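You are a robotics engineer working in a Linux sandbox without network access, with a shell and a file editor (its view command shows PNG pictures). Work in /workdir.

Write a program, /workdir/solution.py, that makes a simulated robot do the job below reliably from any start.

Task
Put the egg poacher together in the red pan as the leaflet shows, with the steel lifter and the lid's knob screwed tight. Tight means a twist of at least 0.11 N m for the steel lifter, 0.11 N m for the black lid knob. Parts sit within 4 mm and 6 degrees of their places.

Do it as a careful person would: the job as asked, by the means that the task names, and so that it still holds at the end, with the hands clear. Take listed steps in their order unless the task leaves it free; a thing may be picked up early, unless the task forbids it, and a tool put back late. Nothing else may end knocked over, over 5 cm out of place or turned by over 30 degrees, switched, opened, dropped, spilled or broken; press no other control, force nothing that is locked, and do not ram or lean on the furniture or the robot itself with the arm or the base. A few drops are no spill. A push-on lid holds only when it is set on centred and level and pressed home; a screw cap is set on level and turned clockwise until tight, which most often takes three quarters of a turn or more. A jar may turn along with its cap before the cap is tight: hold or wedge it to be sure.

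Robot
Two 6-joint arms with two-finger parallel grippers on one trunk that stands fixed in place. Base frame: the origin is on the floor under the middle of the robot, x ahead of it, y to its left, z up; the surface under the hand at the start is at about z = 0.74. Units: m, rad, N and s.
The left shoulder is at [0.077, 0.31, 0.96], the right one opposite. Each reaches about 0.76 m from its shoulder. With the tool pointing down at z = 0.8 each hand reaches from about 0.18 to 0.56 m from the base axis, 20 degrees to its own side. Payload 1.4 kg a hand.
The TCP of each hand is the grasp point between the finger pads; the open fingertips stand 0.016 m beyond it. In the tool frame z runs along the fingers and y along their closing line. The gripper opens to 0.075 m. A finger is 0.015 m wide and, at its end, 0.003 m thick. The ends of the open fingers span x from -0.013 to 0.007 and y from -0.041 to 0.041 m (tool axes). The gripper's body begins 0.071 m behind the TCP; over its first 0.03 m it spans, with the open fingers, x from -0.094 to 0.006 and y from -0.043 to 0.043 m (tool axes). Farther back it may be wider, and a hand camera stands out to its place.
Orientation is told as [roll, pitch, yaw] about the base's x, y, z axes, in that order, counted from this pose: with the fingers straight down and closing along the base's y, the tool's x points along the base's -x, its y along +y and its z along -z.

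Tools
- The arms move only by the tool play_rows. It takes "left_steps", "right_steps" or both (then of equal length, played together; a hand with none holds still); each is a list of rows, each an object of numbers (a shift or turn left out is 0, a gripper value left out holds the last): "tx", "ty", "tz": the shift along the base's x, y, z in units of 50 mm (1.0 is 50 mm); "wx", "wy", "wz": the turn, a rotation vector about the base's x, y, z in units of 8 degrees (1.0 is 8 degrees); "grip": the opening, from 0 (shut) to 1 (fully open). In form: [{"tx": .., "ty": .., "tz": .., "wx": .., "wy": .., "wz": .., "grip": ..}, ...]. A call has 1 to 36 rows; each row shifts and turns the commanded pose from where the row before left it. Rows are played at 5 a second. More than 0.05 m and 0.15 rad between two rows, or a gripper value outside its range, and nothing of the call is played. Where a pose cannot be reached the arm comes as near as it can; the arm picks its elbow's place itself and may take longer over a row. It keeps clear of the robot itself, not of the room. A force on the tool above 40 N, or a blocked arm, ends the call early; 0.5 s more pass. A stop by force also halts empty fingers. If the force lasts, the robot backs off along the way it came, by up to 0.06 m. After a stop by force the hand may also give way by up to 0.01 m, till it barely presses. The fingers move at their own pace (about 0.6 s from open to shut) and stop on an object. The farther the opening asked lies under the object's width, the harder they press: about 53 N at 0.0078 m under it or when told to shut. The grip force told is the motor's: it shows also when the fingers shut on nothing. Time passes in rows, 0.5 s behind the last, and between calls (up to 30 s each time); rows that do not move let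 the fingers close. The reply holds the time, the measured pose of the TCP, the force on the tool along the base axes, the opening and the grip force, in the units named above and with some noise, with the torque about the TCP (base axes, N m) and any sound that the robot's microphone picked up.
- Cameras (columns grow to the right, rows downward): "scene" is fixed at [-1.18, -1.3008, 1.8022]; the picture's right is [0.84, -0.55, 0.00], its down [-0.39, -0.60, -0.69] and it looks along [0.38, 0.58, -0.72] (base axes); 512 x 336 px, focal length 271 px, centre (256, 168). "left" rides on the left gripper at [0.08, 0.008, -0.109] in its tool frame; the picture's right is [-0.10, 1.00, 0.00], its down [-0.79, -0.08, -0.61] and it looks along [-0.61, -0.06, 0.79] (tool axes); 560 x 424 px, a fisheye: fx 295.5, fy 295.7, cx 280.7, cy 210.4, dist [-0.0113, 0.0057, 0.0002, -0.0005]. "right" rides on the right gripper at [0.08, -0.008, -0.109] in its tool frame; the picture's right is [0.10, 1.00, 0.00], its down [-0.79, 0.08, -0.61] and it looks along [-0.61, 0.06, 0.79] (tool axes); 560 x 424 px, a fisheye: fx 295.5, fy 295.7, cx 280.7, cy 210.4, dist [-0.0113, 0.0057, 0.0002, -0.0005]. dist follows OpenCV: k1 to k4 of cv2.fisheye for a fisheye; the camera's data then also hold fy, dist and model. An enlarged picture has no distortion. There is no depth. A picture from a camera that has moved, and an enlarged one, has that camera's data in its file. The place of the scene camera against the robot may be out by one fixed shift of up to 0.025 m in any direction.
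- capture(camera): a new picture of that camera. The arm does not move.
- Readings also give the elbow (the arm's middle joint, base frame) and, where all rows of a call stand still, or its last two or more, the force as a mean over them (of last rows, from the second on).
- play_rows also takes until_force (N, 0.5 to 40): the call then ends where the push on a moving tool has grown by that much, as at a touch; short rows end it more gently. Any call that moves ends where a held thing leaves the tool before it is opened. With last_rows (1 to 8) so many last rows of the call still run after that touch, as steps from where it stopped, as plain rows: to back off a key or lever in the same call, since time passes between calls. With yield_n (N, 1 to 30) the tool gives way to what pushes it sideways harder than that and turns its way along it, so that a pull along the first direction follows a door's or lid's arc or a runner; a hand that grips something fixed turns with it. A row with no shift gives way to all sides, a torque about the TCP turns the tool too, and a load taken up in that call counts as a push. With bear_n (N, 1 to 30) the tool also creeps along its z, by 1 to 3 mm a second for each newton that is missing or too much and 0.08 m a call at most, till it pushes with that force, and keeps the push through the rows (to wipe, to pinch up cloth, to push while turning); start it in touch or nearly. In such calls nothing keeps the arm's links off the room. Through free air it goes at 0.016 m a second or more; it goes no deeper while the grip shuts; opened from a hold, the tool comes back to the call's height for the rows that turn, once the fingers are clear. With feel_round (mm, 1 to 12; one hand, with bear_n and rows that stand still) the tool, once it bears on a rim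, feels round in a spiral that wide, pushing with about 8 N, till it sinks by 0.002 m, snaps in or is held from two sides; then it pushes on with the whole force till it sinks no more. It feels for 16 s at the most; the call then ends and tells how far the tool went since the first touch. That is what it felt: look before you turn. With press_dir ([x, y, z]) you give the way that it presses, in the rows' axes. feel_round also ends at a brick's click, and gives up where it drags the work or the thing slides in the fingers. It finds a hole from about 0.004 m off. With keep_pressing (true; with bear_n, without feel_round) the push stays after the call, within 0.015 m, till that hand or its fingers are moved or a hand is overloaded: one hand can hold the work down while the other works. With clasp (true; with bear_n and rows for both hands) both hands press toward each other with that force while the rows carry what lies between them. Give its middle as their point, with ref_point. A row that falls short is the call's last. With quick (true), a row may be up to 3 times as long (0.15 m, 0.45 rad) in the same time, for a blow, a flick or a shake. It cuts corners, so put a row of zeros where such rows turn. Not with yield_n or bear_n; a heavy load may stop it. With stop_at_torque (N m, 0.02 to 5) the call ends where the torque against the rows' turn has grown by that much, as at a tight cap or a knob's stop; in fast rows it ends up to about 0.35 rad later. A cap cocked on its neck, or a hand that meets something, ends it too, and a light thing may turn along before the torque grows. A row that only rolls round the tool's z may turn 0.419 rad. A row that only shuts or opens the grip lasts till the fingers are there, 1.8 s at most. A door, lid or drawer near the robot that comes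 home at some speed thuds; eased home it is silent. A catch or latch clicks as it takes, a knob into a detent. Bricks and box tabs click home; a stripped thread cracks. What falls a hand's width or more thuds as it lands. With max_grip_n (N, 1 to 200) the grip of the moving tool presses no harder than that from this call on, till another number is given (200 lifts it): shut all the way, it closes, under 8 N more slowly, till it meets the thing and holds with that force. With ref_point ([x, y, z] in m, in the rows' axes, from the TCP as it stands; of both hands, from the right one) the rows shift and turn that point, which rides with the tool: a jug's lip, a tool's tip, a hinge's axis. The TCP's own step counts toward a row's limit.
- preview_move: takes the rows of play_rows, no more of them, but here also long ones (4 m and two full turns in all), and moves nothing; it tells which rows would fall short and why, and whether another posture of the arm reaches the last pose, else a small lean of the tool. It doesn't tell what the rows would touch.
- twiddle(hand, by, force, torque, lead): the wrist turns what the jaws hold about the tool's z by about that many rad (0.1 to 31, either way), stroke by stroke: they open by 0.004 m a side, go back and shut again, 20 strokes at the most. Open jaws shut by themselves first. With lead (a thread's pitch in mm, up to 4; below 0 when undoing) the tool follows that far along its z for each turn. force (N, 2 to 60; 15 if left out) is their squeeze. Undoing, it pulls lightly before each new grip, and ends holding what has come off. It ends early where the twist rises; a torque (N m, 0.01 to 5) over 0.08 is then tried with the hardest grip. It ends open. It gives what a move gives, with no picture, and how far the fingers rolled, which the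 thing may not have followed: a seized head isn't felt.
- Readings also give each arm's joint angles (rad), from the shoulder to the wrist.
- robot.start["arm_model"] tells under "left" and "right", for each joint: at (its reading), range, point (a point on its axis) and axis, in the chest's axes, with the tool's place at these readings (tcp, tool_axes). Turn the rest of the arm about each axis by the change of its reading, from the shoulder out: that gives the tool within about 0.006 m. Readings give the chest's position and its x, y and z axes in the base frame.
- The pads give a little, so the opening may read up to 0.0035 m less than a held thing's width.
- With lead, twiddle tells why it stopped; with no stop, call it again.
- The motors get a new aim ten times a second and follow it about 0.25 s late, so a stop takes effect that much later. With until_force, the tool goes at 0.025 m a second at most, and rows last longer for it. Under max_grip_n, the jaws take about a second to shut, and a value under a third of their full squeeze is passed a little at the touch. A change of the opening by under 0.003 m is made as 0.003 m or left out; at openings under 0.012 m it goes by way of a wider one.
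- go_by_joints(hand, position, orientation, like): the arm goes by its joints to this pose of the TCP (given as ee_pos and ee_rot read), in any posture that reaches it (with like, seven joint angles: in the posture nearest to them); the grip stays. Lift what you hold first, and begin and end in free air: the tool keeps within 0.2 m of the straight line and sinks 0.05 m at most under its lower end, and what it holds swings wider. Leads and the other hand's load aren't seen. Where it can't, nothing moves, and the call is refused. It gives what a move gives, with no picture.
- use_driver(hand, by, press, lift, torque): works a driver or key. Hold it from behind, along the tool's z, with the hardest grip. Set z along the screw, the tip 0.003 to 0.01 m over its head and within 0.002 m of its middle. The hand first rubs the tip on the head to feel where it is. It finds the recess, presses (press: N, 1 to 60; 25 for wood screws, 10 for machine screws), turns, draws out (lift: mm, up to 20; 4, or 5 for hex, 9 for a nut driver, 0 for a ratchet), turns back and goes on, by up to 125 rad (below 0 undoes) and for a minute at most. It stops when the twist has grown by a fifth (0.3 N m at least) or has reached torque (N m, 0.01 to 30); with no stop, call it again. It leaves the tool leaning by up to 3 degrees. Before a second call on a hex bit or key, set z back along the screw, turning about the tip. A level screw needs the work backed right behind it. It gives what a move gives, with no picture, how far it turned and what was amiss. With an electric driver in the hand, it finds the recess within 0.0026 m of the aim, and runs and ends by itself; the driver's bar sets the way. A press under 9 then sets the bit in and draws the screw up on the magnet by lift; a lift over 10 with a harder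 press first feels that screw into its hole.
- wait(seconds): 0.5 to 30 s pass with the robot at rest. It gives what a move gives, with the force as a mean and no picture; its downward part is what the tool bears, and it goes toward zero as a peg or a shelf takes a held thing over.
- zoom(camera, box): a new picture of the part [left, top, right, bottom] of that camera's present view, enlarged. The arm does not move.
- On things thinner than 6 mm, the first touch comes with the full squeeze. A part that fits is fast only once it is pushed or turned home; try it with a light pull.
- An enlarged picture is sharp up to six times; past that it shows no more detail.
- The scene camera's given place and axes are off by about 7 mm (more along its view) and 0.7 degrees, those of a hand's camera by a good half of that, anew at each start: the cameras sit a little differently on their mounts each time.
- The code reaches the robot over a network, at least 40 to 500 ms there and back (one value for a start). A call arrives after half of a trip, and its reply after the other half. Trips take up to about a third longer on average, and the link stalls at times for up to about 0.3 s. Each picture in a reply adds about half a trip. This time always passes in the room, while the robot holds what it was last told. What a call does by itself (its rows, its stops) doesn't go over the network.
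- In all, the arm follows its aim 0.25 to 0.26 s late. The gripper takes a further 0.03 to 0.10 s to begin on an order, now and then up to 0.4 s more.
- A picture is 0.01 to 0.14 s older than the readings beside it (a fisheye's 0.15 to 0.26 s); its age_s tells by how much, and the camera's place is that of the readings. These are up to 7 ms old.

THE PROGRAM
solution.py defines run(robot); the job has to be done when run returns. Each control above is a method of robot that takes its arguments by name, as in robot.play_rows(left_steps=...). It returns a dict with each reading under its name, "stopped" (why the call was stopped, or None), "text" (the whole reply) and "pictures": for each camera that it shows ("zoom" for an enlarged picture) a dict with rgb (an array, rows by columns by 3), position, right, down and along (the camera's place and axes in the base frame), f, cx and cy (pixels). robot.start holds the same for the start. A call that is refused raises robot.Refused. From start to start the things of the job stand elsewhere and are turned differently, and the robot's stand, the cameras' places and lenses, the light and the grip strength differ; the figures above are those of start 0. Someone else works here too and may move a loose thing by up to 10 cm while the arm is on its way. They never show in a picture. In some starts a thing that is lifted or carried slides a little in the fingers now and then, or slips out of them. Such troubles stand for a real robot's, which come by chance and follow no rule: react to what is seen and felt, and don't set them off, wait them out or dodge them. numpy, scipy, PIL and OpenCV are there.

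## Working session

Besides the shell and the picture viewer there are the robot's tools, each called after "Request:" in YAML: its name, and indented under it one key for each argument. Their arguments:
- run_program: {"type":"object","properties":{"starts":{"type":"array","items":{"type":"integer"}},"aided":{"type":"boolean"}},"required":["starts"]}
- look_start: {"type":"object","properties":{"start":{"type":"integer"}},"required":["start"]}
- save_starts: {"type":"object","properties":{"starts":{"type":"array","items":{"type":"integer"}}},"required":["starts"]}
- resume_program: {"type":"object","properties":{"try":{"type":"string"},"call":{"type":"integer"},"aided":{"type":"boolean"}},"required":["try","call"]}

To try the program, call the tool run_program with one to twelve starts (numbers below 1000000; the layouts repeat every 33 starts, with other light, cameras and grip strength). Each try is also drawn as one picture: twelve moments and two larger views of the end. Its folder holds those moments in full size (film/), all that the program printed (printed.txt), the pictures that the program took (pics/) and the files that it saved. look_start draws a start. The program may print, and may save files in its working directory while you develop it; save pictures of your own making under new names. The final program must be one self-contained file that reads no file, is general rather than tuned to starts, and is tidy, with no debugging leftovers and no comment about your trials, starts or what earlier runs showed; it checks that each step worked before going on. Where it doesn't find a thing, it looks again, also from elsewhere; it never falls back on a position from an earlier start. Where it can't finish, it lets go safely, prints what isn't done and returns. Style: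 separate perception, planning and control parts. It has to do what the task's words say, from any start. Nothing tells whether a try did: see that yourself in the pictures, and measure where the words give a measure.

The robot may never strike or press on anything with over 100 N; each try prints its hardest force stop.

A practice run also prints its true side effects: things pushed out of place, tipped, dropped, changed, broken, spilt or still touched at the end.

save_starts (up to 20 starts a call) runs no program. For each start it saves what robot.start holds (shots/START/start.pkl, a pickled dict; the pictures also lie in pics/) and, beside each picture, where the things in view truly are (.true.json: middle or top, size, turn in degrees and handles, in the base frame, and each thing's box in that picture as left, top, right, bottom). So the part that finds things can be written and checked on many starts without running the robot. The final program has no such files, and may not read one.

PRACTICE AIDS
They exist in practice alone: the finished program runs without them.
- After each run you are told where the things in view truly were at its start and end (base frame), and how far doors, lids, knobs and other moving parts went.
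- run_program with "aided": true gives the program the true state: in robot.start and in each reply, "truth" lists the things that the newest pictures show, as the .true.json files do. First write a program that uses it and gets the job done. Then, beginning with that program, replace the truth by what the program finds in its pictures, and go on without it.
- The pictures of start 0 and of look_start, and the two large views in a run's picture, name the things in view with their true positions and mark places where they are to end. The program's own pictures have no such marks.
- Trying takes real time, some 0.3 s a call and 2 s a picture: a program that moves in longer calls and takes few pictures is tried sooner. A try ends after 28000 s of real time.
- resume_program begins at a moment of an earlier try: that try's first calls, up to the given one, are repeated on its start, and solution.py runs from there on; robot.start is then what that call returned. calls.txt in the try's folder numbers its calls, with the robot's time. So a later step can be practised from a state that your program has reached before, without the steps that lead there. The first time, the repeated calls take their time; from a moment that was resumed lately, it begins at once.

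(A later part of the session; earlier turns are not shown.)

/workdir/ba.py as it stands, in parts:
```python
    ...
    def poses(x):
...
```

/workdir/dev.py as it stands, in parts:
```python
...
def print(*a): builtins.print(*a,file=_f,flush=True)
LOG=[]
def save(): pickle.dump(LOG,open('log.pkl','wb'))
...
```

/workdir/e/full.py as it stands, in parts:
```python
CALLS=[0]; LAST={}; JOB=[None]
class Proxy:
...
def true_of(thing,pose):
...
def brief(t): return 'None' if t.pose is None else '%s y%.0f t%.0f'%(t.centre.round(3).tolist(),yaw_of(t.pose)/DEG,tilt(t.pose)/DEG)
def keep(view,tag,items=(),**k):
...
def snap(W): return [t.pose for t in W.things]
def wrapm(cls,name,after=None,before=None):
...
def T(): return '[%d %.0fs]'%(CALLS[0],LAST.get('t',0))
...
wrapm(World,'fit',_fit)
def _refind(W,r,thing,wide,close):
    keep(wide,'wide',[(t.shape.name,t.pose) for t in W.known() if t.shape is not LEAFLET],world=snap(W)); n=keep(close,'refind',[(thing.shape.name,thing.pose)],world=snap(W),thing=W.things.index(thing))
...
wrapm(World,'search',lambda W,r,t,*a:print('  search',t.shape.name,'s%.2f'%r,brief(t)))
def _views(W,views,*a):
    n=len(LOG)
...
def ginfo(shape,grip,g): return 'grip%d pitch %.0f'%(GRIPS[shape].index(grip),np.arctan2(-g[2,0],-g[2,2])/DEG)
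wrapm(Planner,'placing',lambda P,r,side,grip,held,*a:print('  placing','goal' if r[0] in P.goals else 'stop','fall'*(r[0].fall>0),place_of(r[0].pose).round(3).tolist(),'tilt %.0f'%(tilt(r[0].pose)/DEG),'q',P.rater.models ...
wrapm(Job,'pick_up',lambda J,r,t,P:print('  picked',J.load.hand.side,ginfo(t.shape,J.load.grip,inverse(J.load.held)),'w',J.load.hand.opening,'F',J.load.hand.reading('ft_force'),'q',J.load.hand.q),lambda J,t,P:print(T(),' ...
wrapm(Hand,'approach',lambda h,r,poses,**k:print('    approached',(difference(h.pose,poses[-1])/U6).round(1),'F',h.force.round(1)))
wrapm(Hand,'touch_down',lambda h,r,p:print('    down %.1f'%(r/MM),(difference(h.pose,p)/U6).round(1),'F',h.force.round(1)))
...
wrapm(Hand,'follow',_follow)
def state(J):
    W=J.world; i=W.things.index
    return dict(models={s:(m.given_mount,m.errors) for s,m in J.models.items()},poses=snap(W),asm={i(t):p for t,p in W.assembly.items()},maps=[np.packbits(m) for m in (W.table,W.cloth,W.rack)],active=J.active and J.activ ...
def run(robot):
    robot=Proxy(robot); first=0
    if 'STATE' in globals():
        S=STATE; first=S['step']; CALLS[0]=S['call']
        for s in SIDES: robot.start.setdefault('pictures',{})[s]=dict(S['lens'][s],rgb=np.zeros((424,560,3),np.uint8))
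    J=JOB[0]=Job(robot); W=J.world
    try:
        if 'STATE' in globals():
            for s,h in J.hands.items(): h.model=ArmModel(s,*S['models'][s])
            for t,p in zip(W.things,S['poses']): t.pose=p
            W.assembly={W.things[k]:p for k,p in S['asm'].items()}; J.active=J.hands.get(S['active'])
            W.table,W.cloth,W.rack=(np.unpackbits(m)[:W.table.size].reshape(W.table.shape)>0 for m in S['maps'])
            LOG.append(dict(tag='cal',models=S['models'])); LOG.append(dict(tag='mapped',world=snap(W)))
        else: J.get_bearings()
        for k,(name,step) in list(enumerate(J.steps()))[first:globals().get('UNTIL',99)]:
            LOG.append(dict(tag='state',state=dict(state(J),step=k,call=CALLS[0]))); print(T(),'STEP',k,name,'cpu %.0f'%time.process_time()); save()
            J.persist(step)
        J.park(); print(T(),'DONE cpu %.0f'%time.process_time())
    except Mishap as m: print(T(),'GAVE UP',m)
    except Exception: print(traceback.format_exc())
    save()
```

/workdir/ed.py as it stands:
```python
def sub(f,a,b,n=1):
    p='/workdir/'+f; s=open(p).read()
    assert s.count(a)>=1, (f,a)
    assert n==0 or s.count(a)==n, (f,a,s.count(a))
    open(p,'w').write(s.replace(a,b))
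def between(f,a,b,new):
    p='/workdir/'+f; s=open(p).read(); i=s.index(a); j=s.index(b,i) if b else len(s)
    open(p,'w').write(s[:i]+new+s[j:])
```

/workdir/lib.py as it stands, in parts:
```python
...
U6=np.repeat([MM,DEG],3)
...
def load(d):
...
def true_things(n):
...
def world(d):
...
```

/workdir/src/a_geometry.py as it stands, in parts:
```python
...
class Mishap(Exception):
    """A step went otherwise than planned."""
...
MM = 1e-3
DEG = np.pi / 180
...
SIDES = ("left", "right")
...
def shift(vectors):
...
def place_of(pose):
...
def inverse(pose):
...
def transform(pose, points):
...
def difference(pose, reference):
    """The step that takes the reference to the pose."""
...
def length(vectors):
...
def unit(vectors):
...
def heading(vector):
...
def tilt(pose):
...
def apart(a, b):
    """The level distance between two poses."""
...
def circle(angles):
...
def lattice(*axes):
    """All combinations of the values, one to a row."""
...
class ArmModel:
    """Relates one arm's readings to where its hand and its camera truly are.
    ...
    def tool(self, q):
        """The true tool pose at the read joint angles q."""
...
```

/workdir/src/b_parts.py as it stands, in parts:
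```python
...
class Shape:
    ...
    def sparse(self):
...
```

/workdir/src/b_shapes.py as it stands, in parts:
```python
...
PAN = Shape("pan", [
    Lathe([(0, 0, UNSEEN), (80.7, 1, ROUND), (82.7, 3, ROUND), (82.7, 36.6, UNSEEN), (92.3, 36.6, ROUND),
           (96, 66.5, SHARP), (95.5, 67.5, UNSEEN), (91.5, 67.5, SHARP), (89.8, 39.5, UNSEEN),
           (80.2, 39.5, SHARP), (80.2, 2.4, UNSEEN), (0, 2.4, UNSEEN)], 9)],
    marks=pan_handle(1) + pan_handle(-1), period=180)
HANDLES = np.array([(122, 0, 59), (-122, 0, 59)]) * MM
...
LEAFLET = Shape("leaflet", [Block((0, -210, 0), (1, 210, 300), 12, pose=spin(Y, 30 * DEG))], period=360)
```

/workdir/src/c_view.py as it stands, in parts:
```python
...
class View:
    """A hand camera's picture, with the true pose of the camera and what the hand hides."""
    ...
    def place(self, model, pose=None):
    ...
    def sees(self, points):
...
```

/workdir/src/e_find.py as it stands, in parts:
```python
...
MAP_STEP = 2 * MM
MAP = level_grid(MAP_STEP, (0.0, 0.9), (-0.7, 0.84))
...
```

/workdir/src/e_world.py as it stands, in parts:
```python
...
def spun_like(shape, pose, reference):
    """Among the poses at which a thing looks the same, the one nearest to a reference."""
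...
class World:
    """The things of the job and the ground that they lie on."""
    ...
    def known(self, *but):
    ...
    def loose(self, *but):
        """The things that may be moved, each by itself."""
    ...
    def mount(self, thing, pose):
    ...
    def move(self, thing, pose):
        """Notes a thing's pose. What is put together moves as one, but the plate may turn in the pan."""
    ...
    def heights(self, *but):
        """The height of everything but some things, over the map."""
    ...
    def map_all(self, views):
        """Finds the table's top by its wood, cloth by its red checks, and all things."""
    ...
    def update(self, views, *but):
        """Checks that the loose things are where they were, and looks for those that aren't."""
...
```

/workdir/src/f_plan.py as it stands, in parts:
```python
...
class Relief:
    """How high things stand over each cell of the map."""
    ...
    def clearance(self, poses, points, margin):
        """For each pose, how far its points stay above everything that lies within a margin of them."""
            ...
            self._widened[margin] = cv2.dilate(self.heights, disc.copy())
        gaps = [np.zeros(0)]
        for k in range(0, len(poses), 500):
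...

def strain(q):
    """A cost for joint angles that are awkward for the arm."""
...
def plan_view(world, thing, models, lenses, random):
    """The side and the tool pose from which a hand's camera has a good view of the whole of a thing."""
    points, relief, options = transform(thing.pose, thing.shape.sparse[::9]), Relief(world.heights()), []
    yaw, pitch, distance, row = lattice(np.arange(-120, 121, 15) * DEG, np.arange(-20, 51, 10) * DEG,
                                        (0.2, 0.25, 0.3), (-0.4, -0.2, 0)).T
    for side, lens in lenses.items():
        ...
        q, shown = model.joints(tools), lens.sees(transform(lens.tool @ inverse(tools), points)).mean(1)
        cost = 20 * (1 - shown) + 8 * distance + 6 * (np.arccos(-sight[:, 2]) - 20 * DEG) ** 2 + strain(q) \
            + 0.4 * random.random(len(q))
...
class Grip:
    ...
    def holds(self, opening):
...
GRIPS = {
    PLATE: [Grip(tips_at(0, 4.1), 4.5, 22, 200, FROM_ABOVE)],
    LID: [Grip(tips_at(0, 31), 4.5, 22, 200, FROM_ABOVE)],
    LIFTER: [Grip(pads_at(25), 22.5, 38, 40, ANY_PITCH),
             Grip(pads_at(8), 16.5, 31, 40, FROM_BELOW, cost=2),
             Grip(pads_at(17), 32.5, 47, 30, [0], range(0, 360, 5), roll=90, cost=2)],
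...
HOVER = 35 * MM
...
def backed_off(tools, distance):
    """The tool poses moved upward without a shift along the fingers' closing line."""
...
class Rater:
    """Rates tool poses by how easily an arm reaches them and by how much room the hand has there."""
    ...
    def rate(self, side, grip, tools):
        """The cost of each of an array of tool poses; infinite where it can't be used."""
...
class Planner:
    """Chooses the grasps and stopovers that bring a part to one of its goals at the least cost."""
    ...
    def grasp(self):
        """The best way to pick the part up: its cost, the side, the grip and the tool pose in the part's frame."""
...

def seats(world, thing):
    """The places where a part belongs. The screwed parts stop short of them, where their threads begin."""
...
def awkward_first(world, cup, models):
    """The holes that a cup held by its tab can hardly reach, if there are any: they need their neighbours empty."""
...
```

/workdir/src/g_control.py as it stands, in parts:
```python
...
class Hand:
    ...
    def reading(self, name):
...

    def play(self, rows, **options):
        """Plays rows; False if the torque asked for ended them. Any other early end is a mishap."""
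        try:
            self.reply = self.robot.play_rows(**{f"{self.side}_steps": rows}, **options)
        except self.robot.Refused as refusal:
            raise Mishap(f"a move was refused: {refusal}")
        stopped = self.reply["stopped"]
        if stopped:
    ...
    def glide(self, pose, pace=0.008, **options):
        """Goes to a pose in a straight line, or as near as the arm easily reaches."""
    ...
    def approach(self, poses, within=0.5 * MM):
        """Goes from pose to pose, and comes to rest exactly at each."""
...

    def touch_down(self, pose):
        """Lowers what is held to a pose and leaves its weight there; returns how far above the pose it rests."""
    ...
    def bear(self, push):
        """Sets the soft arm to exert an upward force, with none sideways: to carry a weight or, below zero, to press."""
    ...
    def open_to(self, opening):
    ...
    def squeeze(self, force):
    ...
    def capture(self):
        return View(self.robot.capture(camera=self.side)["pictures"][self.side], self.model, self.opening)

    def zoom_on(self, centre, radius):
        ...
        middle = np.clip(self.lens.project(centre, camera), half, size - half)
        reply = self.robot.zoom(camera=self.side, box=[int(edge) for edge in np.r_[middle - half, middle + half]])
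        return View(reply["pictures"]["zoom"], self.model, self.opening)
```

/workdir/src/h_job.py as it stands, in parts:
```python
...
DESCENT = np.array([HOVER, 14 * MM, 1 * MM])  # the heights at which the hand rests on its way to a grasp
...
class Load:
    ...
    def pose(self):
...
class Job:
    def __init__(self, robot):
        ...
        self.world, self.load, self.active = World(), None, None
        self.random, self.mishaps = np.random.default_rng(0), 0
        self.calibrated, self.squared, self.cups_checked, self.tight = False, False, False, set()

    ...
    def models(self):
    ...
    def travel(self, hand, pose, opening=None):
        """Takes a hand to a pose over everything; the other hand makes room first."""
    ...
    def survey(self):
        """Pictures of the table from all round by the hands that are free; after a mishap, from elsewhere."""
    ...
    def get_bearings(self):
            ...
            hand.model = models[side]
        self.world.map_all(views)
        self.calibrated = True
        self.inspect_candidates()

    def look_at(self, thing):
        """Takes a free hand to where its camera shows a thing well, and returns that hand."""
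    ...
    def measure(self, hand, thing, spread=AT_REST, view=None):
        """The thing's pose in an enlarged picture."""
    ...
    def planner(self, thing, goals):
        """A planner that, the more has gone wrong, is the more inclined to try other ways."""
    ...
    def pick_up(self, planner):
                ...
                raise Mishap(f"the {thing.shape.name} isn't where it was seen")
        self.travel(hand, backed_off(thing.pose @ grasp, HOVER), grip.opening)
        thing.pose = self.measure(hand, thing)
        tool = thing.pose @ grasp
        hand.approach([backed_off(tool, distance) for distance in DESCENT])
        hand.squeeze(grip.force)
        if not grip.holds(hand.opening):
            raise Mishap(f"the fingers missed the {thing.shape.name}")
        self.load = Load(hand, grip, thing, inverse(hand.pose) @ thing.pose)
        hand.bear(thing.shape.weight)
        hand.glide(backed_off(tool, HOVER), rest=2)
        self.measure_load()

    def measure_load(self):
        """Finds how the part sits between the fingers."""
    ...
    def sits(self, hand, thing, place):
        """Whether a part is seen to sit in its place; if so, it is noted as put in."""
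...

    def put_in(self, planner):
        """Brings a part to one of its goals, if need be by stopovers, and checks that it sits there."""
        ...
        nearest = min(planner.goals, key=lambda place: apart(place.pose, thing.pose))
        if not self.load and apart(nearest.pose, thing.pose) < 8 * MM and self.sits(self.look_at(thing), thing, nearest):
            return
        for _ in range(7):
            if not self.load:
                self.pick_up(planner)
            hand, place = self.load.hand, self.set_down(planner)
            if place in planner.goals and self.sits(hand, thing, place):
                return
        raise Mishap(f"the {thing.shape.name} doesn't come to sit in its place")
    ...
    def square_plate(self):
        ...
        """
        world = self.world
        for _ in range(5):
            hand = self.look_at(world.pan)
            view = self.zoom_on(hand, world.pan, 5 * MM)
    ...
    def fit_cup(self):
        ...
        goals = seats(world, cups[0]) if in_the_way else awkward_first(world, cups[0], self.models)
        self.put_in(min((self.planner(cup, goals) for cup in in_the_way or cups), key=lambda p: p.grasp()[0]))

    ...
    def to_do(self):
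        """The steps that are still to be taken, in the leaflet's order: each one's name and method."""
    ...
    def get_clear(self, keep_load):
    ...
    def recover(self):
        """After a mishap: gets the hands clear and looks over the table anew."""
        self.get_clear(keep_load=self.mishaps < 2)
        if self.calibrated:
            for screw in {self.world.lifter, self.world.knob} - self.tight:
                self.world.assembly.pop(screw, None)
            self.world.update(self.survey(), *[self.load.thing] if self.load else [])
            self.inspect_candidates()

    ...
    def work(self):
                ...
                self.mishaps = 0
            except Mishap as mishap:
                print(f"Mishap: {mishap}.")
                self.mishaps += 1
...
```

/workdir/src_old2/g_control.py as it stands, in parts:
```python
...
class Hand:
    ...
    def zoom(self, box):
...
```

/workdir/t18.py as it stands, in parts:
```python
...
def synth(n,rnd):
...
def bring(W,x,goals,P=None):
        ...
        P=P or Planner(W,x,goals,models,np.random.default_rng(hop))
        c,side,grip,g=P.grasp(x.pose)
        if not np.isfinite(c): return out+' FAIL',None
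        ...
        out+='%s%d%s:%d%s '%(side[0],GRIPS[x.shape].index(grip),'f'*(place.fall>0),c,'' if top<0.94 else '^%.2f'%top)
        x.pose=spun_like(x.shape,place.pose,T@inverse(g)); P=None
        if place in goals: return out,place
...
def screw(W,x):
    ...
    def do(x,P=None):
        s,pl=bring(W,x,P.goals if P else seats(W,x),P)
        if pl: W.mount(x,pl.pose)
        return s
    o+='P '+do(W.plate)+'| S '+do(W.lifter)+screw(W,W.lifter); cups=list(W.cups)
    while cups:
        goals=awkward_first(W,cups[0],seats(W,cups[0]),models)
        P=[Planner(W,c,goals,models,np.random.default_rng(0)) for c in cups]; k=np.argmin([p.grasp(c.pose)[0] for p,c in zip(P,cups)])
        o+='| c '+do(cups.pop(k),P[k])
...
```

```bash
cd /workdir; cat > /tmp/e11.py <<'EOF'
from ed import *
sub('src/h_job.py','''            for screw in {self.world.lifter, self.world.knob} - self.tight:
                self.world.assembly.pop(screw, None)
            self.world.update(self.survey(), *[self.load.thing] if self.load else [])
''','''            for screw in (world.lifter, world.knob):
                if screw in world.assembly and screw.pose is not None:
                    if screw.pose[2, 3] > seats(world, screw)[0].pose[2, 3] - 1.5 * MM:
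                        del world.assembly[screw]  # its thread hasn't taken, so it may have come off
            world.update(self.survey(), *[self.load.thing] if self.load else [])
''')
sub('src/h_job.py','''        self.get_clear(keep_load=self.mishaps < 2)
''','''        world = self.world
        self.get_clear(keep_load=self.mishaps < 2)
''')
sub('src/h_job.py','''        self.world.map_all(views)
        self.calibrated = True
''','''        self.world = World()
        self.world.map_all(views)
        if self.mishaps < 2 and any(t.pose is None or t.candidates for t in (self.world.leaflet, *self.world.boards)):
            raise Mishap("the leaflet or a board isn't clearly seen")
        self.calibrated = True
''')
sub('src/h_job.py','''            except Mishap as mishap:
                print(f"Mishap''','''            except (Mishap, ValueError, cv2.error) as mishap:  # the latter two come of a useless picture
                print(f"Mishap''')
sub('src/g_control.py','''    def play(self, rows, **options):
        """Plays rows; False if the torque asked for ended them. Any other early end is a mishap."""
        try:
            self.reply = self.robot.play_rows(**{f"{self.side}_steps": rows}, **options)
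        except self.robot.Refused as refusal:
            raise Mishap(f"a move was refused: {refusal}")
''','''    def ask(self, control, **arguments):
        try:
            return control(**arguments)
        except self.robot.Refused as refusal:
            raise Mishap(f"the robot refused a call: {refusal}") from refusal

    def play(self, rows, **options):
        """Plays rows; False if the torque asked for ended them. Any other early end is a mishap."""
        self.reply = self.ask(self.robot.play_rows, **{f"{self.side}_steps": rows}, **options)
''')
sub('src/g_control.py','''        return View(self.robot.capture(camera=self.side)["pictures"][self.side], self.model, self.opening)''','''        reply = self.ask(self.robot.capture, camera=self.side)
        return View(reply["pictures"][self.side], self.model, self.opening)''')
sub('src/g_control.py','''        reply = self.robot.zoom(camera=self.side, box=[int(edge) for edge in np.r_[middle - half, middle + half]])
''','''        box = [int(edge) for edge in np.r_[middle - half, middle + half]]
        reply = self.ask(self.robot.zoom, camera=self.side, box=box)
''')
between('e/full.py','def _refind(','def _views','''def _refind(W,r,thing,close):
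    n=keep(close,'refind',[(thing.shape.name,thing.pose)],world=snap(W),thing=W.things.index(thing),truth=LAST.get('truth'))
    print('    #%d refind'%n,thing.shape.name,'s%.2f'%r,brief(thing),true_of(thing,thing.pose))
wrapm(World,'refind',_refind)
wrapm(World,'doubted',lambda W,r,v,*b:keep(v,'wide',[(t.shape.name,t.pose) for t in W.known() if t.shape is not LEAFLET],world=snap(W)))
wrapm(World,'search',lambda W,r,t,*a:print('  search',t.shape.name,'s%.2f'%r,brief(t),len(t.candidates),'cpu %.0f'%time.process_time()))
''')
between('e/full.py',"wrapm(Job,'pick_up'","wrapm(Hand,'approach'",'''wrapm(Job,'pick_up',lambda J,r,P:print('  picked',J.load.hand.side,ginfo(P.shape,J.load.grip,inverse(J.load.held)),'w',J.load.hand.opening,'F',J.load.hand.reading('ft_force'),'q',J.load.hand.q),lambda J,P:print(T(),'PICK',P.shape.name,brief(P.thing),'cost %.1f'%P.grasp()[0]))
wrapm(Job,'look_at',lambda J,r,t:print('  look_at',t.shape.name,r.side,place_of(r.pose).round(3).tolist(),'q',r.q))
wrapm(Job,'let_go',before=lambda J:print('  LET GO'))
''')
between('e/full.py','def state(J):',None,'''def state(J):
    W=J.world; i=W.things.index
    return dict(models={s:(m.given_mount,m.errors) for s,m in J.models.items()},poses=snap(W),former=[t.former for t in W.things],asm={i(t):p for t,p in W.assembly.items()},maps=[np.packbits(m) for m in (W.table,W.cloth,W.rack)],active=J.active and J.active.side,lens={s:{k:v for k,v in h.lens.picture.items() if k!='rgb'} for s,h in J.hands.items()},
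        flags=(J.calibrated,J.squared,J.cups_checked,[i(t) for t in J.tight],J.mishaps),load=J.load and (J.load.hand.side,i(J.load.thing),GRIPS[J.load.thing.shape].index(J.load.grip),J.load.held))
STEP=[0]
class Until(BaseException): pass
_take=Job.take_step
def take_step(J):
    if STEP[0]>=globals().get('UNTIL',99) or not J.mishaps and J.to_do()[0][0] in globals().get('STOP_AT',()): raise Until()
    if J.calibrated: LOG.append(dict(tag='state',state=dict(state(J),step=STEP[0],call=CALLS[0])))
    print(T(),'STEP',STEP[0],J.to_do()[0][0],'m%d'%J.mishaps,'cpu %.0f'%time.process_time(),'mem %d'%(resource.getrusage(0).ru_maxrss/1024)); save(); STEP[0]+=1
    try: _take(J)
    except Mishap: raise
    except Exception: print('EXC',traceback.format_exc()); raise
Job.take_step=take_step
import resource
_Job=Job
def Job(robot):
    if 'STATE' in globals():
        S=STATE; STEP[0]=S['step']; CALLS[0]=S['call']
        for s in SIDES: robot.start.setdefault('pictures',{})[s]=dict(S['lens'][s],rgb=np.zeros((424,560,3),np.uint8))
    J=JOB[0]=_Job(robot); W=J.world
    if 'STATE' in globals():
        for s,h in J.hands.items(): h.model=ArmModel(s,*S['models'][s])
        for t,p,f in zip(W.things,S['poses'],S.get('former',[None]*12)): t.pose=p; t.former=f
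        W.assembly={W.things[k]:p for k,p in S['asm'].items()}; J.active=J.hands.get(S['active'])
        W.table,W.cloth,W.rack=(np.unpackbits(m)[:W.table.size].reshape(W.table.shape)>0 for m in S['maps'])
        J.calibrated,J.squared,J.cups_checked,tight,J.mishaps=S.get('flags') or (True,S['step']>3,False,[11]*(S['step']>2),0); J.tight={W.things[k] for k in tight}
        if S.get('load'): s,k,g,held=S['load']; J.load=Load(J.hands[s],GRIPS[W.things[k].shape][g],W.things[k],held)
        LOG.append(dict(tag='cal',models=S['models'])); LOG.append(dict(tag='mapped',world=snap(W)))
    return J
_run=run
def run(robot):
    try: _run(Proxy(robot))
    except Until: pass
    except Exception: print('EXC',traceback.format_exc())
    print(T(),'END cpu %.0f'%time.process_time(),'mem %d'%(resource.getrusage(0).ru_maxrss/1024)); save()
''')
sub('t18.py','P.grasp(x.pose)','P.grasp()'); sub('t18.py','p.grasp(c.pose)','p.grasp()'); sub('t18.py','awkward_first(W,cups[0],seats(W,cups[0]),models)','awkward_first(W,cups[0],models)')
sub('t18.py','x.pose=spun_like(x.shape,place.pose,T@inverse(g)); P=None','x.pose=spun_like(x.shape,place.pose,T@inverse(g))')
sub('t18.py','''    o+='P '+do''','''    lenses={s:View(dict(pickle.load(open('shots/0/start.pkl','rb'))['pictures'][s]),models[s],0.075) for s in SIDES}
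    for x in W.loose():
        try: side,T=plan_view(W,x,models,lenses,np.random.default_rng(0))
        except Mishap: o+='NOVIEW '+x.shape.name; continue
        l=lenses[side]; sh=l.sees(transform(l.tool@inverse(T),transform(x.pose,x.shape.sparse))).mean()
        if x is W.pan or sh<0.98: o+='view %s %s %.2f H%d d%.2f a%.0f z%.2f '%(x.shape.name,side[0],sh,l.sees(transform(l.tool@inverse(T)@x.pose,HANDLES)).sum(),length(place_of(T@models[side].mount)-x.centre),np.arccos(unit(place_of(T@models[side].mount)-x.centre)[2])/DEG,T[2,3])
    o+='P '+do''')
EOF
PYTHONPATH=. python3 /tmp/e11.py; export OMP_NUM_THREADS=1 OPENBLAS_NUM_THREADS=1; python3 t18.py 6 8 13 14 15 16 17 18 19 20 21 > o1.txt 2>&1 & python3 t18.py 22 23 24 25 26 27 28 29 30 31 32 > o2.txt 2>&1; wait; cat o1.txt o2.txt
```

```text
Still running in the background as job /tmp/bash_jobs.1000/22e0df68b647 (pid 25638).
```

```bash
cd /workdir; cat o1.txt o2.txt; ps aux | grep t18 | head; cat /tmp/bash_jobs.1000/22e0df68b647/rc
```

```text
6: view pan l 1.00 H2 d0.30 a26 z0.95 P l0:0 | S l0:33 l0:16 l0:0 [l140 p5]| c l0:4 | c l0:5 | c l0f:8 | c r0:18 l0:5 | L r0:2 | K r1:41 r0:16 l0:0 [l140 p5] 145
8: view pan l 0.99 H2 d0.30 a36 z0.94 P l0:0 | S l0:17 l0:0 [l140 p10]| c l0:4 | c l0:8 | c r0f:8 | c l0:9 | L r0:1 | K r0:2 [l140 p20] 114
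13: view pan l 1.00 H2 d0.30 a46 z0.93 P l0:1 | S l0:34 l0:17 l0:1 [l110 p40]| c l0:12 | c l0:6 | c l0:9 | c l0f:11 | L r0:14 l0:2 | K l0:7 [l100 p40] 102
14: view pan l 0.98 H1 d0.30 a26 z0.95 P l0:0 | S l0:33 l0:16 l0:0 [l140 p5]| c l0:4 | c l0:5 | c l0:5 | c l0f:10 | L r0:3 | K l2:41 r0:15 l0:0 [l140 p5] 155
15: view pan l 0.99 H2 d0.30 a36 z0.94 P l0:0 | S l0:35 l0:16 l0:0 [l120 p30]| c l0:6 | c l0:8 | c r0f:9 | c l0:18 l0:4 | L r0:2 | K l0:0 [l120 p40] 133
16: view pan l 0.99 H2 d0.30 a36 z0.94 P l0:0 | S l0:25 l0:0 [l140 p15]| c l0:4 | c l0:4 | c l0:7 | c l0:8 | L l0:3 | K l0:6 [l140 p20] 124
17: view pan l 0.99 H2 d0.30 a36 z0.94 P l0:0 | S l0:33 l0:16 l0:0 [l120 p35]| c l0:4 | c l0:9 | c l0:19 l0:6 | c r0:27 l0:9 | L r0:3 | K l0:0 [l110 p40] 126
18: view pan l 0.99 H2 d0.30 a36 z0.94 P l0:0 | S l0:20 l0:0 [l140 p5]| c l0:5 | c l0:5 | c r0:6 | c r0:25 l0:7 | L r0:1 | K l0:0 [l140 p10] 138
19: view pan l 0.99 H2 d0.30 a36 z0.94 P l0:0 | S l0:19 l0:0 [l140 p5]| c l0:4 | c l0:5 | c l0:5 | c l0:8 | L r0:2 | K l0:3 [l140 p10] 146
20: view pan l 0.99 H2 d0.30 a36 z0.94 P l0:0 | S l0:19 l0:0 [l120 p30]| c l0:4 | c l0:7 | c l0:10 | c r0:19 l0:5 | L r0:2 | K l0:0 [l120 p40] 144
21: view pan r 1.00 H2 d0.30 a46 z0.93 P l0:2 | S l0:34 l0:18 r0:1 [r90 p40]| c r1f:26 | c r0:9 | c r0:22 r0f:9 | c l0:23 l0f:9 | L r0:1 | K r0:2 [r80 p40] 122
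22: view pan l 1.00 H2 d0.30 a26 z0.95 P l0:0 | S l0:16 l0:0 [l140 p5]| c l0:5 | c r0:6 | c r0:7 | c l0f:9 | L r0:0 | K l0:0 [l140 p5] 134
23: view pan l 0.99 H2 d0.30 a36 z0.94 P l0:0 | S r0:25 r0:16 l0:0 [l130 p25]| c l0:4 | c r0:4 | c l0:6 | c r0:6 | L r0:1 | K r0:1 [l130 p30] 117
24: view pan l 0.99 H2 d0.30 a36 z0.94 P l0:0 | S l0:17 l0:0 [l110 p35]| c l0:12 | c l0:7 | c r0f:8 | c r0:20 l0:4 | L r0:1 | K r0:2 [l110 p40] 120
25: view pan l 0.99 H2 d0.30 a36 z0.94 P l0:0 | S l0:21 l0:0 [l130 p25]| c l0:4 | c r0:5 | c l0:6 | c r0:20 r0:6 | L r0:1 | K r0:1 [l130 p30] 139
26: view pan l 0.98 H1 d0.30 a26 z0.95 P l0:0 | S l0:26 l0:16 l0:0 [l140 p5]| c l0:4 | c l0:5 | c l0:6 | c l0:6 | L l0:2 | K l0:0 [l140 p5] 142
27: view pan l 0.99 H2 d0.30 a36 z0.94 P l0:0 | S l0:37 l0:17 l0:0 [l130 p25]| c l0:4 | c l0:4 | c l0:5 | c r0:19 l0:7 | L r0:3 | K l0:2 [l120 p30] 121
28: view pan l 0.99 H2 d0.30 a36 z0.94 P l0:0 | S l0:17 l0:0 [l130 p25]| c l0:4 | c r0:5 | c r0:5 | c r0:19 l0:5 | L r0:1 | K r2:58 r0:16 l0:0 [l130 p30] 145
29: view pan l 0.99 H2 d0.30 a36 z0.94 P l0:0 | S l0:19 l0:0 [l120 p30]| c l0:4 | c l0:6 | c l0:7 | c l0:11 | L r0:2 | K l0:2 [l120 p35] 136
30: view pan l 0.99 H2 d0.30 a36 z0.94 P l0:0 | S l0:38 l0:16 l0:0 [l140 p20]| c l0:4 | c l0:5 | c l0:6 | c l0f:9 | L l0:3 | K  FAIL[NOSCREW] 149
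31: view pan l 0.99 H2 d0.30 a36 z0.94 P l0:1 | S l0:42 l0:16 l0:0 [l110 p40]| c r0:11 | c l0:4 | c l0:7 | c r0f:8 | L r0:1 | K l0:1 [l100 p40] 150
32: view pan l 0.99 H2 d0.30 a36 z0.94 P l0:0 | S l0:33 l0:16 l0:0 [l130 p25]| c l0:4 | c l0:4 | c l0:7 | c l0:20 l0:6 | L r0:3 | K l0:0 [l120 p30] 151
agent    25904  0.0  0.0   4320  2680 ?        S    23:01   0:00 grep t18
0
```

```bash
cd /workdir; cat > t34.py <<'EOF'
from t18 import *
import cProfile,pstats
W=synth(30,np.random.default_rng(30))
print([ (t['name'],t['centre'],t['tilt']) for t in true_things(30) if 'knob' in t['name'] or 'pan' in t['name'] or 'lid' in t['name']])
W.mount(W.plate,seats(W,W.plate)[0].pose)
def f():
    for x in (W.lifter,W.cups[0]):
        t0=time.time(); P=Planner(W,x,seats(W,x),models,np.random.default_rng(0)); t1=time.time(); print(P.grasp()[0],t1-t0,time.time()-t1)
cProfile.run('f()','/tmp/p'); pstats.Stats('/tmp/p').sort_stats('tottime').print_stats(12)
EOF
python3 t34.py | cut -c1-150
```

```text
[('red poacher pan', [0.534, 0.19, 0.774], 0), ('glass lid', [0.535, -0.151, 0.773], 0), ('black lid knob', [0.593, 0.105, 0.757], 180)]
38.80272896089348 7.223766803741455 0.09587717056274414
6.035109645132248 12.345058917999268 0.11683297157287598
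Sun Dec 27 23:01:53 2026    /tmp/p

         168460 function calls (168458 primitive calls) in 19.782 seconds

   Ordered by: internal time
   List reduced from 217 to 12 due to restriction <12>

   ncalls  tottime  percall  cumtime  percall filename:lineno(function)
     1614    5.539    0.003    9.702    0.006 src:861(map_cells)
     2105    4.478    0.002    4.500    0.002 src:73(transform)
      290    3.586    0.012   17.912    0.062 src:1260(clearance)
     4948    0.931    0.000    0.931    0.000 {method 'astype' of 'numpy.ndarray' objects}
     3139    0.326    0.000    0.326    0.000 {method 'reduce' of 'numpy.ufunc' objects}
       12    0.313    0.026   18.928    1.577 src:1459(_place_costs)
       96    0.275    0.003    0.347    0.004 src:159(joints_for)
       48    0.175    0.004   18.730    0.390 src:1377(rate)
       16    0.105    0.007    0.105    0.007 {convexHull}
       96    0.080    0.001    0.484    0.005 src:216(joints)
        4    0.068    0.017    0.068    0.017 {built-in method scipy.ndimage._nd_image.euclidean_feature_transform}
```

Request:
look_start:
  start: 30

```text
time: 0.0
left_ee_pos: [0.2316, 0.4927, 0.9785]
left_ee_rot: [0.012, 0.002, 0.001]
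left_ft_force: [0.2, 0.0, 0.3]
left_moment: [0.02, 0.01, 0.03]
left_grip_width: 0.075
left_grip_force: 0.1
left_joint angles: [-0.724, 0.058, 0.0, 1.772, 1.304, 1.581, -0.723]
left_elbow: [0.0859, 0.3232, 1.2238]
right_ee_pos: [0.2648, -0.0672, 0.9791]
right_ee_rot: [0.0, 0.0, 0.002]
right_ft_force: [-0.8, 0.8, -0.5]
right_moment: [-0.01, -0.03, 0.01]
right_grip_width: 0.075
right_grip_force: 0.1
right_joint angles: [0.752, 0.262, 0.0, 1.531, 1.349, 1.571, 0.752]
right_elbow: [0.125, -0.2391, 1.2151]
chest position: [0.0003, -0.0002, 0.9601]
chest axes: [[1.0, 0.0, 0.0], [0.0, 1.0, 0.0], [0.0, 0.0, 1.0]]
pictures: runs/029_start30/pics/000_scene.png, runs/029_start30/pics/000_right.png, runs/029_start30/pics/000_left.png
```

```bash
cd /workdir; python3 -c "
import cv2,numpy as np
a=[cv2.imread('runs/029_start30/pics/000_%s.png'%c) for c in ('scene','left','right')]
print([x.shape for x in a])
h=max(x.shape[0] for x in a); cv2.imwrite('v/a.png',np.hstack([cv2.copyMakeBorder(x,0,h-x.shape[0],0,0,0) for x in a]))"
python3 - <<'EOF'
import sys; sys.path.insert(0,'/workdir')
import os; os.chdir('/workdir')
from lib import *
for t in true_things(30): print(t['name'],t['centre'],t.get('yaw'),t.get('tilt'))
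EOF
```

```text
[(336, 512, 3), (424, 560, 3), (424, 560, 3)]
red poacher pan [0.534, 0.19, 0.774] -90.0 0
cup plate [0.539, 0.536, 0.767] -90.0 0
poaching cup [0.324, 0.229, 0.763] -30.0 0
poaching cup [0.518, 0.355, 0.773] -117.0 0
poaching cup [0.487, -0.002, 0.773] 90.0 0
poaching cup [0.357, 0.074, 0.763] -6.0 0
glass lid [0.535, -0.151, 0.773] -90.0 0
steel lifter [0.627, 0.394, 0.762] -125.0 91
black lid knob [0.593, 0.105, 0.757] 142.0 180
cream draining board [0.489, -0.105, 0.745] -90.0 0
grey draining board [0.491, 0.489, 0.749] -90.0 0
```

View /workdir/v/a.png

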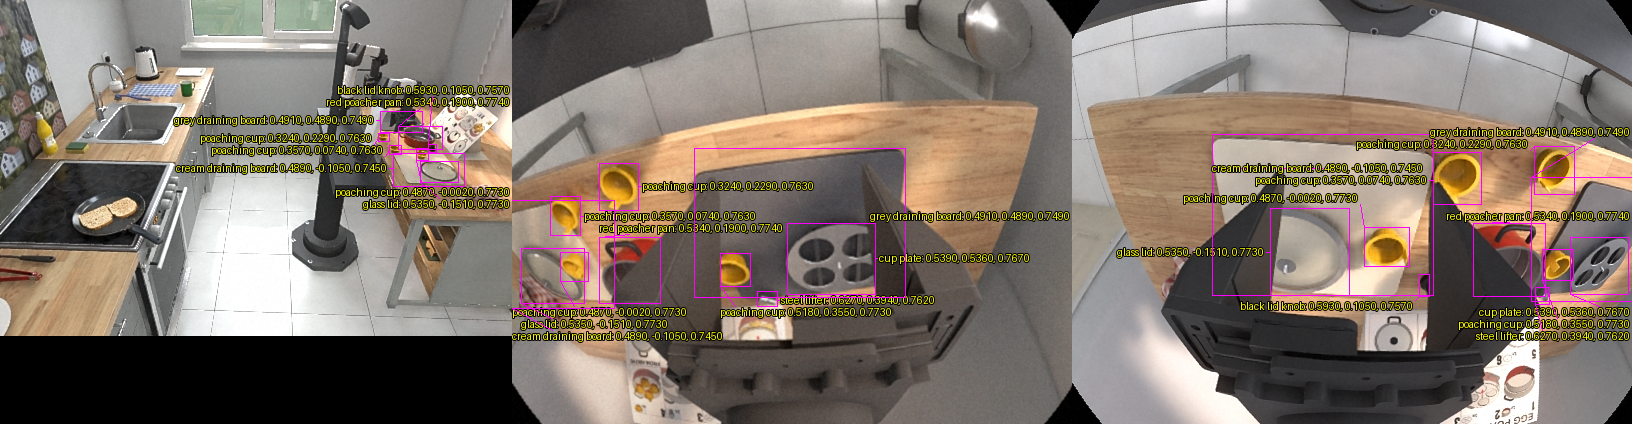

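```bash
cd /workdir; cat > /tmp/e12.py <<'EOF'
from ed import *
between('src/f_plan.py','        gaps = [np.zeros(0)]','def strain','''        gaps, points = [np.zeros(0)], np.float32(np.c_[points, np.ones(len(points))].T)
        cells = np.float32((poses[:, :2] - MAP[0, 0, :2, None] * np.eye(4)[3]) / MAP_STEP)
        for k in range(0, len(poses), 500):
            rows, columns, z = (np.float32(part[k:k + 500]) @ points for part in (cells[:, 0], cells[:, 1], poses[:, 2]))
            below = cv2.remap(self._widened[margin], columns, rows, cv2.INTER_NEAREST, borderMode=cv2.BORDER_REPLICATE)
            gaps.append((z - below).min(-1))
        return np.concatenate(gaps)


''')
sub('src/f_plan.py','''    points, relief, options = transform(thing.pose, thing.shape.sparse[::9]), Relief(world.heights()), []
''','''    points, relief, options = transform(thing.pose, 1.1 * thing.shape.sparse[::5]), Relief(world.heights()), []
''')
sub('src/f_plan.py','(0.2, 0.25, 0.3), (-0.4, -0.2, 0)).T','(0.2, 0.25, 0.3, 0.35), (-0.4, -0.25, -0.1)).T')
sub('src/f_plan.py','cost = 20 * (1 - shown) +','cost = 15 * np.sqrt(1 - shown) +')
EOF
PYTHONPATH=. python3 /tmp/e12.py; python3 t34.py | cut -c1-150 | head -16
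cat > t35.py <<'EOF'
from t18 import *
lenses={s:View(dict(pickle.load(open('shots/0/start.pkl','rb'))['pictures'][s]),models[s],0.075) for s in SIDES}
for n in range(33):
    W=synth(n,np.random.default_rng(n)); o=''
    x=W.pan; side,T=plan_view(W,x,models,lenses,np.random.default_rng(0)); l=lenses[side]
    o+='%s H%d d%.2f a%.0f '%(side[0],l.sees(transform(l.tool@inverse(T)@x.pose,HANDLES)).sum(),length(place_of(T@models[side].mount)-x.centre),np.arccos(unit(place_of(T@models[side].mount)-x.centre)[2])/DEG)
    for x in W.loose(W.pan):
        R=Relief(W.heights(x)); offs=lattice(np.arange(-40,41,2),np.arange(-40,41,2),[0])*MM
        ok=R.clearance(shift(offs)@x.pose,x.shape.sparse[::3],2*MM)>-14*MM
        d=length(offs[ok]).min()/MM if ok.any() else 99
        if d>0: o+='| %s t%.0f out %.0f rel %s '%(x.shape.name,tilt(x.pose)/DEG,d,((x.centre-W.pan.centre)[:2]/MM).round())
    print(n,o)
EOF
python3 t35.py
```

```text
[('red poacher pan', [0.534, 0.19, 0.774], 0), ('glass lid', [0.535, -0.151, 0.773], 0), ('black lid knob', [0.593, 0.105, 0.757], 180)]
38.80272896089348 1.4113051891326904 0.09354925155639648
6.035109645132248 1.8394155502319336 0.050029754638671875
Sun Dec 27 23:03:32 2026    /tmp/p

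         119656 function calls (119654 primitive calls) in 3.395 seconds

   Ordered by: internal time
   List reduced from 219 to 12 due to restriction <12>

   ncalls  tottime  percall  cumtime  percall filename:lineno(function)
     1562    0.775    0.000    0.775    0.000 {remap}
     6248    0.459    0.000    0.459    0.000 src:1269(<genexpr>)
      290    0.263    0.001    1.683    0.006 src:1260(clearance)
     3139    0.253    0.000    0.253    0.000 {method 'reduce' of 'numpy.ufunc' objects}
       12    0.244    0.020    2.658    0.221 src:1461(_place_costs)
0 l H2 d0.35 a36 
1 l H2 d0.35 a36 
2 r H2 d0.35 a36 
3 l H2 d0.35 a36 
4 r H2 d0.35 a36 
5 l H2 d0.35 a36 
6 l H2 d0.35 a36 | lid knob t180 out 3 rel [  54. -105.] 
7 l H2 d0.35 a36 
8 l H2 d0.35 a36 
9 l H2 d0.35 a36 
10 l H2 d0.35 a36 
11 l H2 d0.35 a36 
12 l H2 d0.35 a36 
13 l H2 d0.35 a46 
14 l H2 d0.35 a36 
15 l H2 d0.35 a36 
16 l H2 d0.35 a36 
17 l H2 d0.35 a46 
18 l H2 d0.35 a36 
19 l H2 d0.35 a36 
20 l H2 d0.35 a36 
21 r H2 d0.30 a46 
22 l H2 d0.35 a36 
23 l H2 d0.35 a36 
24 l H2 d0.35 a36 
25 l H2 d0.35 a36 
26 l H2 d0.35 a36 
27 l H2 d0.35 a36 
28 l H2 d0.35 a36 
29 l H2 d0.35 a36 
30 l H2 d0.35 a36 | lid knob t180 out 17 rel [ 59. -85.] 
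31 l H2 d0.35 a36 
32 l H2 d0.35 a36 
```

```bash
cd /workdir; cat > /tmp/e13.py <<'EOF'
from ed import *
sub('src/f_plan.py','''def seats(world, thing):''','''def hemmed_in(world, thing, margin):
    """Whether a part lies outside the pan, but within a margin of what stands up or juts out from that."""
    pan = Relief(world.heights(*[other for other in world.things if other not in world.assembly]))
    outside = length((thing.centre - world.pan.centre)[:2]) > 0.09
    return outside and pan.clearance(thing.pose[None], thing.shape.sparse, margin)[0] < -20 * MM


def plan_slide(world, thing, handle, slid, models):
    """How to slide the pan away from a part by a handle: the cost, the side, the grasp and the shift.

    Together with the shift by which it has been slid so far, the pan stays near its place.
    """
    grip, options = GRIPS[handle.shape][0], [(np.inf, None, None, None)]
    here, there = Rater(world.heights(handle), models), Rater(world.heights(thing, *world.assembly), models)
    for side, turn in itertools.product(SIDES, np.arange(-45, 46, 15) * DEG):
        step = 30 * MM * circle(heading(world.pan.centre - thing.centre) + turn)
        gap = there.relief.clearance((shift(step) @ world.pan.pose)[None], PAN.sparse, 4 * MM)[0]
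        if length(slid + step) < 32 * MM and gap > -4 * MM:
            tools = handle.pose @ grip.poses
            costs = here.rate(side, grip, tools) + there.rate(side, grip, shift(step) @ tools) + 20 * turn ** 2
            options.append((costs.min(), side, grip.poses[np.unravel_index(costs.argmin(), costs.shape)], step))
    return min(options, key=lambda option: option[0])


def seats(world, thing):''')
sub('src/g_control.py','''    def touch_down(''','''    def drag(self, pose):
        """Goes to a pose against friction, and takes the strain off the soft arm there."""
        lag = np.zeros(6)
        for _ in range(3):
            self.glide(pose, pace=0.004, rest=2)
            lag += difference(pose, self.pose)
        self.step([-lag / 3] * 3, rest=2)

    def touch_down(''')
sub('src/h_job.py','''        self.travel(hand, backed_off(thing.pose @ grasp, HOVER), grip.opening)
        thing.pose = self.measure(hand, thing)
        tool = thing.pose @ grasp
        hand.approach([backed_off(tool, distance) for distance in DESCENT])
        hand.squeeze(grip.force)
        if not grip.holds(hand.opening):
            raise Mishap(f"the fingers missed the {thing.shape.name}")
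        self.load = Load(hand, grip, thing, inverse(hand.pose) @ thing.pose)
        hand.bear(thing.shape.weight)
        hand.glide(backed_off(tool, HOVER), rest=2)
        self.measure_load()
''','''        self.take_hold(hand, thing, grip, grasp)
        self.load = Load(hand, grip, thing, inverse(hand.pose) @ thing.pose)
        hand.bear(thing.shape.weight)
        hand.glide(backed_off(thing.pose @ grasp, HOVER), rest=2)
        self.measure_load()

    def take_hold(self, hand, thing, grip, grasp):
        """Shuts the fingers on a part, after a last look from just above it."""
        self.travel(hand, backed_off(thing.pose @ grasp, HOVER), grip.opening)
        self.world.move(thing, self.measure(hand, thing))
        hand.approach([backed_off(thing.pose @ grasp, distance) for distance in DESCENT])
        hand.squeeze(grip.force)
        if not grip.holds(hand.opening):
            raise Mishap(f"the fingers missed the {thing.shape.name}")
''')
sub('src/h_job.py','''    def put_in(self, planner):''','''    def make_room(self, planner):
        """Slides the pan a little away from a part that can't be taken up beside it; True if it did."""
        world, thing = self.world, planner.thing
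        handle = next((part for part in (world.lid, world.lifter, world.plate) if part in world.assembly), None)
        if not handle or not hemmed_in(world, thing, 4 * MM if np.isfinite(planner.grasp()[0]) else 50 * MM):
            return False
        cost, side, grasp, step = plan_slide(world, thing, handle, self.slid, self.models)
        if not np.isfinite(cost):
            return False
        hand, grip = self.hands[side], GRIPS[handle.shape][0]
        self.take_hold(hand, handle, grip, grasp)
        start = hand.pose
        self.slid += step
        hand.drag(shift(step) @ start)
        world.move(handle, shift(place_of(hand.pose) - place_of(start)) @ handle.pose)
        hand.open_to(grip.opening)
        hand.glide(backed_off(hand.pose, HOVER), rest=2)
        world.move(handle, self.measure(hand, handle))
        world.assembly.pop(world.lid, None)  # it has to be seen to sit well again
        return True

    def put_in(self, planner):''')
sub('src/h_job.py','''        if not self.load and apart(nearest.pose, thing.pose) < 8 * MM and self.sits(self.look_at(thing), thing, nearest):
            return
''','''        if not self.load:
            there = apart(nearest.pose, thing.pose) < 8 * MM and self.sits(self.look_at(thing), thing, nearest)
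            if there or self.make_room(planner):
                return
''')
sub('src/h_job.py','''        self.random, self.mishaps = np.random.default_rng(0), 0
''','''        self.random, self.mishaps, self.slid = np.random.default_rng(0), 0, np.zeros(3)
''')
sub('t18.py','''        s,pl=bring(W,x,P.goals if P else seats(W,x),P)
''','''        P=P or Planner(W,x,seats(W,x),models,np.random.default_rng(0)); pre=''
        h=next((p for p in (W.lid,W.lifter,W.plate) if p in W.assembly),None)
        if h and hemmed_in(W,x,4*MM if np.isfinite(P.grasp()[0]) else 50*MM):
            c,side,g,step=plan_slide(W,x,h,np.zeros(3),models); pre='SLIDE %s %.0f %s '%(side,c,step)
            if side: W.move(h,shift(step)@h.pose); P=Planner(W,x,P.goals,models,np.random.default_rng(0))
        s,pl=bring(W,x,P.goals,P); s=pre+s
''')
between('t18.py','    lenses={s:View',"    o+='P '+do",'')
sub('e/full.py',"wrapm(Job,'let_go'","wrapm(Hand,'drag',lambda h,r,p:print('  DRAGGED',(difference(h.pose,p)/U6).round(1),'F',h.force))\nwrapm(Job,'let_go'")
EOF
PYTHONPATH=. python3 /tmp/e13.py; export OMP_NUM_THREADS=1 OPENBLAS_NUM_THREADS=1; python3 t18.py 30 9 > o1.txt 2>&1 & python3 t18.py 6 21 > o2.txt 2>&1; wait; cat o1.txt o2.txt
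(python3 t14.py runs/028_start{9,11,12,1} runs/022_start{0,6,8}  > o1.txt 2>&1 &  python3 t14.py runs/028_start{2,3,4,5,7,10} runs/022_start9 > o2.txt 2>&1; wait); cat o1.txt o2.txt
```

```text
30: P l0:0 | S l0:38 l0:16 l0:0 [l140 p20]| c l0:4 | c l0:5 | c l0:6 | c l0f:9 | L l0:3 | K SLIDE left 0 [-0.02  0.02  0.  ] r1:40 l0:15 l0:0 [l140 p15] 27
9: P l0:0 | S l2:39 l0:15 l0:0 [l140 p5]| c r0:6 | c r0:9 | c r0:17 l0:4 | c l0:20 l0:5 | L r0:0 | K r0:0 [l140 p10] 23
6: P l0:0 | S l0:33 l0:16 l0:0 [l140 p5]| c l0:4 | c l0:5 | c l0f:8 | c r0:18 l0:5 | L r0:2 | K SLIDE left 0 [-0.01  0.03  0.  ] r1:36 r0:16 l0:0 [l140 p0] 27
21: P l0:2 | S l0:34 l0:18 r0:1 [r90 p40]| c r1f:26 | c r0:9 | c r0:22 r0f:9 | c l0:23 l0f:9 | L r0:1 | K r0:2 [r80 p40] 22
028_start9 [0.74 0.78 0.8  0.69 0.82 0.74 0.76 0.8  0.77 0.75 0.86 0.55] [] 54 []
028_start11 [0.75 0.84 0.76 0.76 0.75 0.65 0.81 0.8  0.8  0.82 0.83 0.63] [] 50 ['glass lid d24 dt0 dy0']
028_start12 [0.77 0.66 0.78 0.69 0.88 0.36 0.76 0.81 0.81 0.76 0.8  0.56] [1] 55 []
028_start1 [0.77 0.88 0.8  0.69 0.87 0.65 0.77 0.81 0.77 0.84 0.81 0.53] [5] 54 []
022_start0 [0.76 0.74 0.83 0.83 0.83 0.63 0.84 0.75 0.79 0.75 0.84 0.46] [5] 53 []
022_start6 [0.73 0.64 0.77 0.76 0.8  0.71 0.78 0.8  0.73 0.76 0.84 0.55] [] 50 []
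022_start8 [0.79 0.85 0.8  0.76 0.76 0.65 0.75 0.78 0.78 0.75 0.79 0.61] [] 54 []
028_start2 [0.79 0.89 0.72 0.69 0.88 0.69 0.81 0.85 0.81 0.8  0.84 0.52] [4] 53 ['steel lifter d20 dt-8 dy0']
028_start3 [0.78 0.89 0.79 0.62 0.89 0.68 0.8  0.86 0.84 0.82 0.83 0.58] [] 52 []
028_start4 [0.77 0.89 0.81 0.77 0.87 0.69 0.81 0.81 0.79 0.79 0.8  0.54] [] 54 []
028_start5 [0.79 0.86 0.83 0.73 0.83 0.74 0.76 0.81 0.82 0.65 0.9  0.6 ] [] 63 []
028_start7 [0.78 0.86 0.76 0.75 0.82 0.73 0.86 0.8  0.79 0.79 0.8  0.62] [] 53 []
028_start10 [0.7  0.79 0.75 0.73 0.83 0.73 0.78 0.81 0.8  0.81 0.77 0.59] [] 50 []
022_start9 [0.75 0.81 0.8  0.71 0.82 0.74 0.76 0.79 0.78 0.76 0.87 0.57] [] 56 []
```

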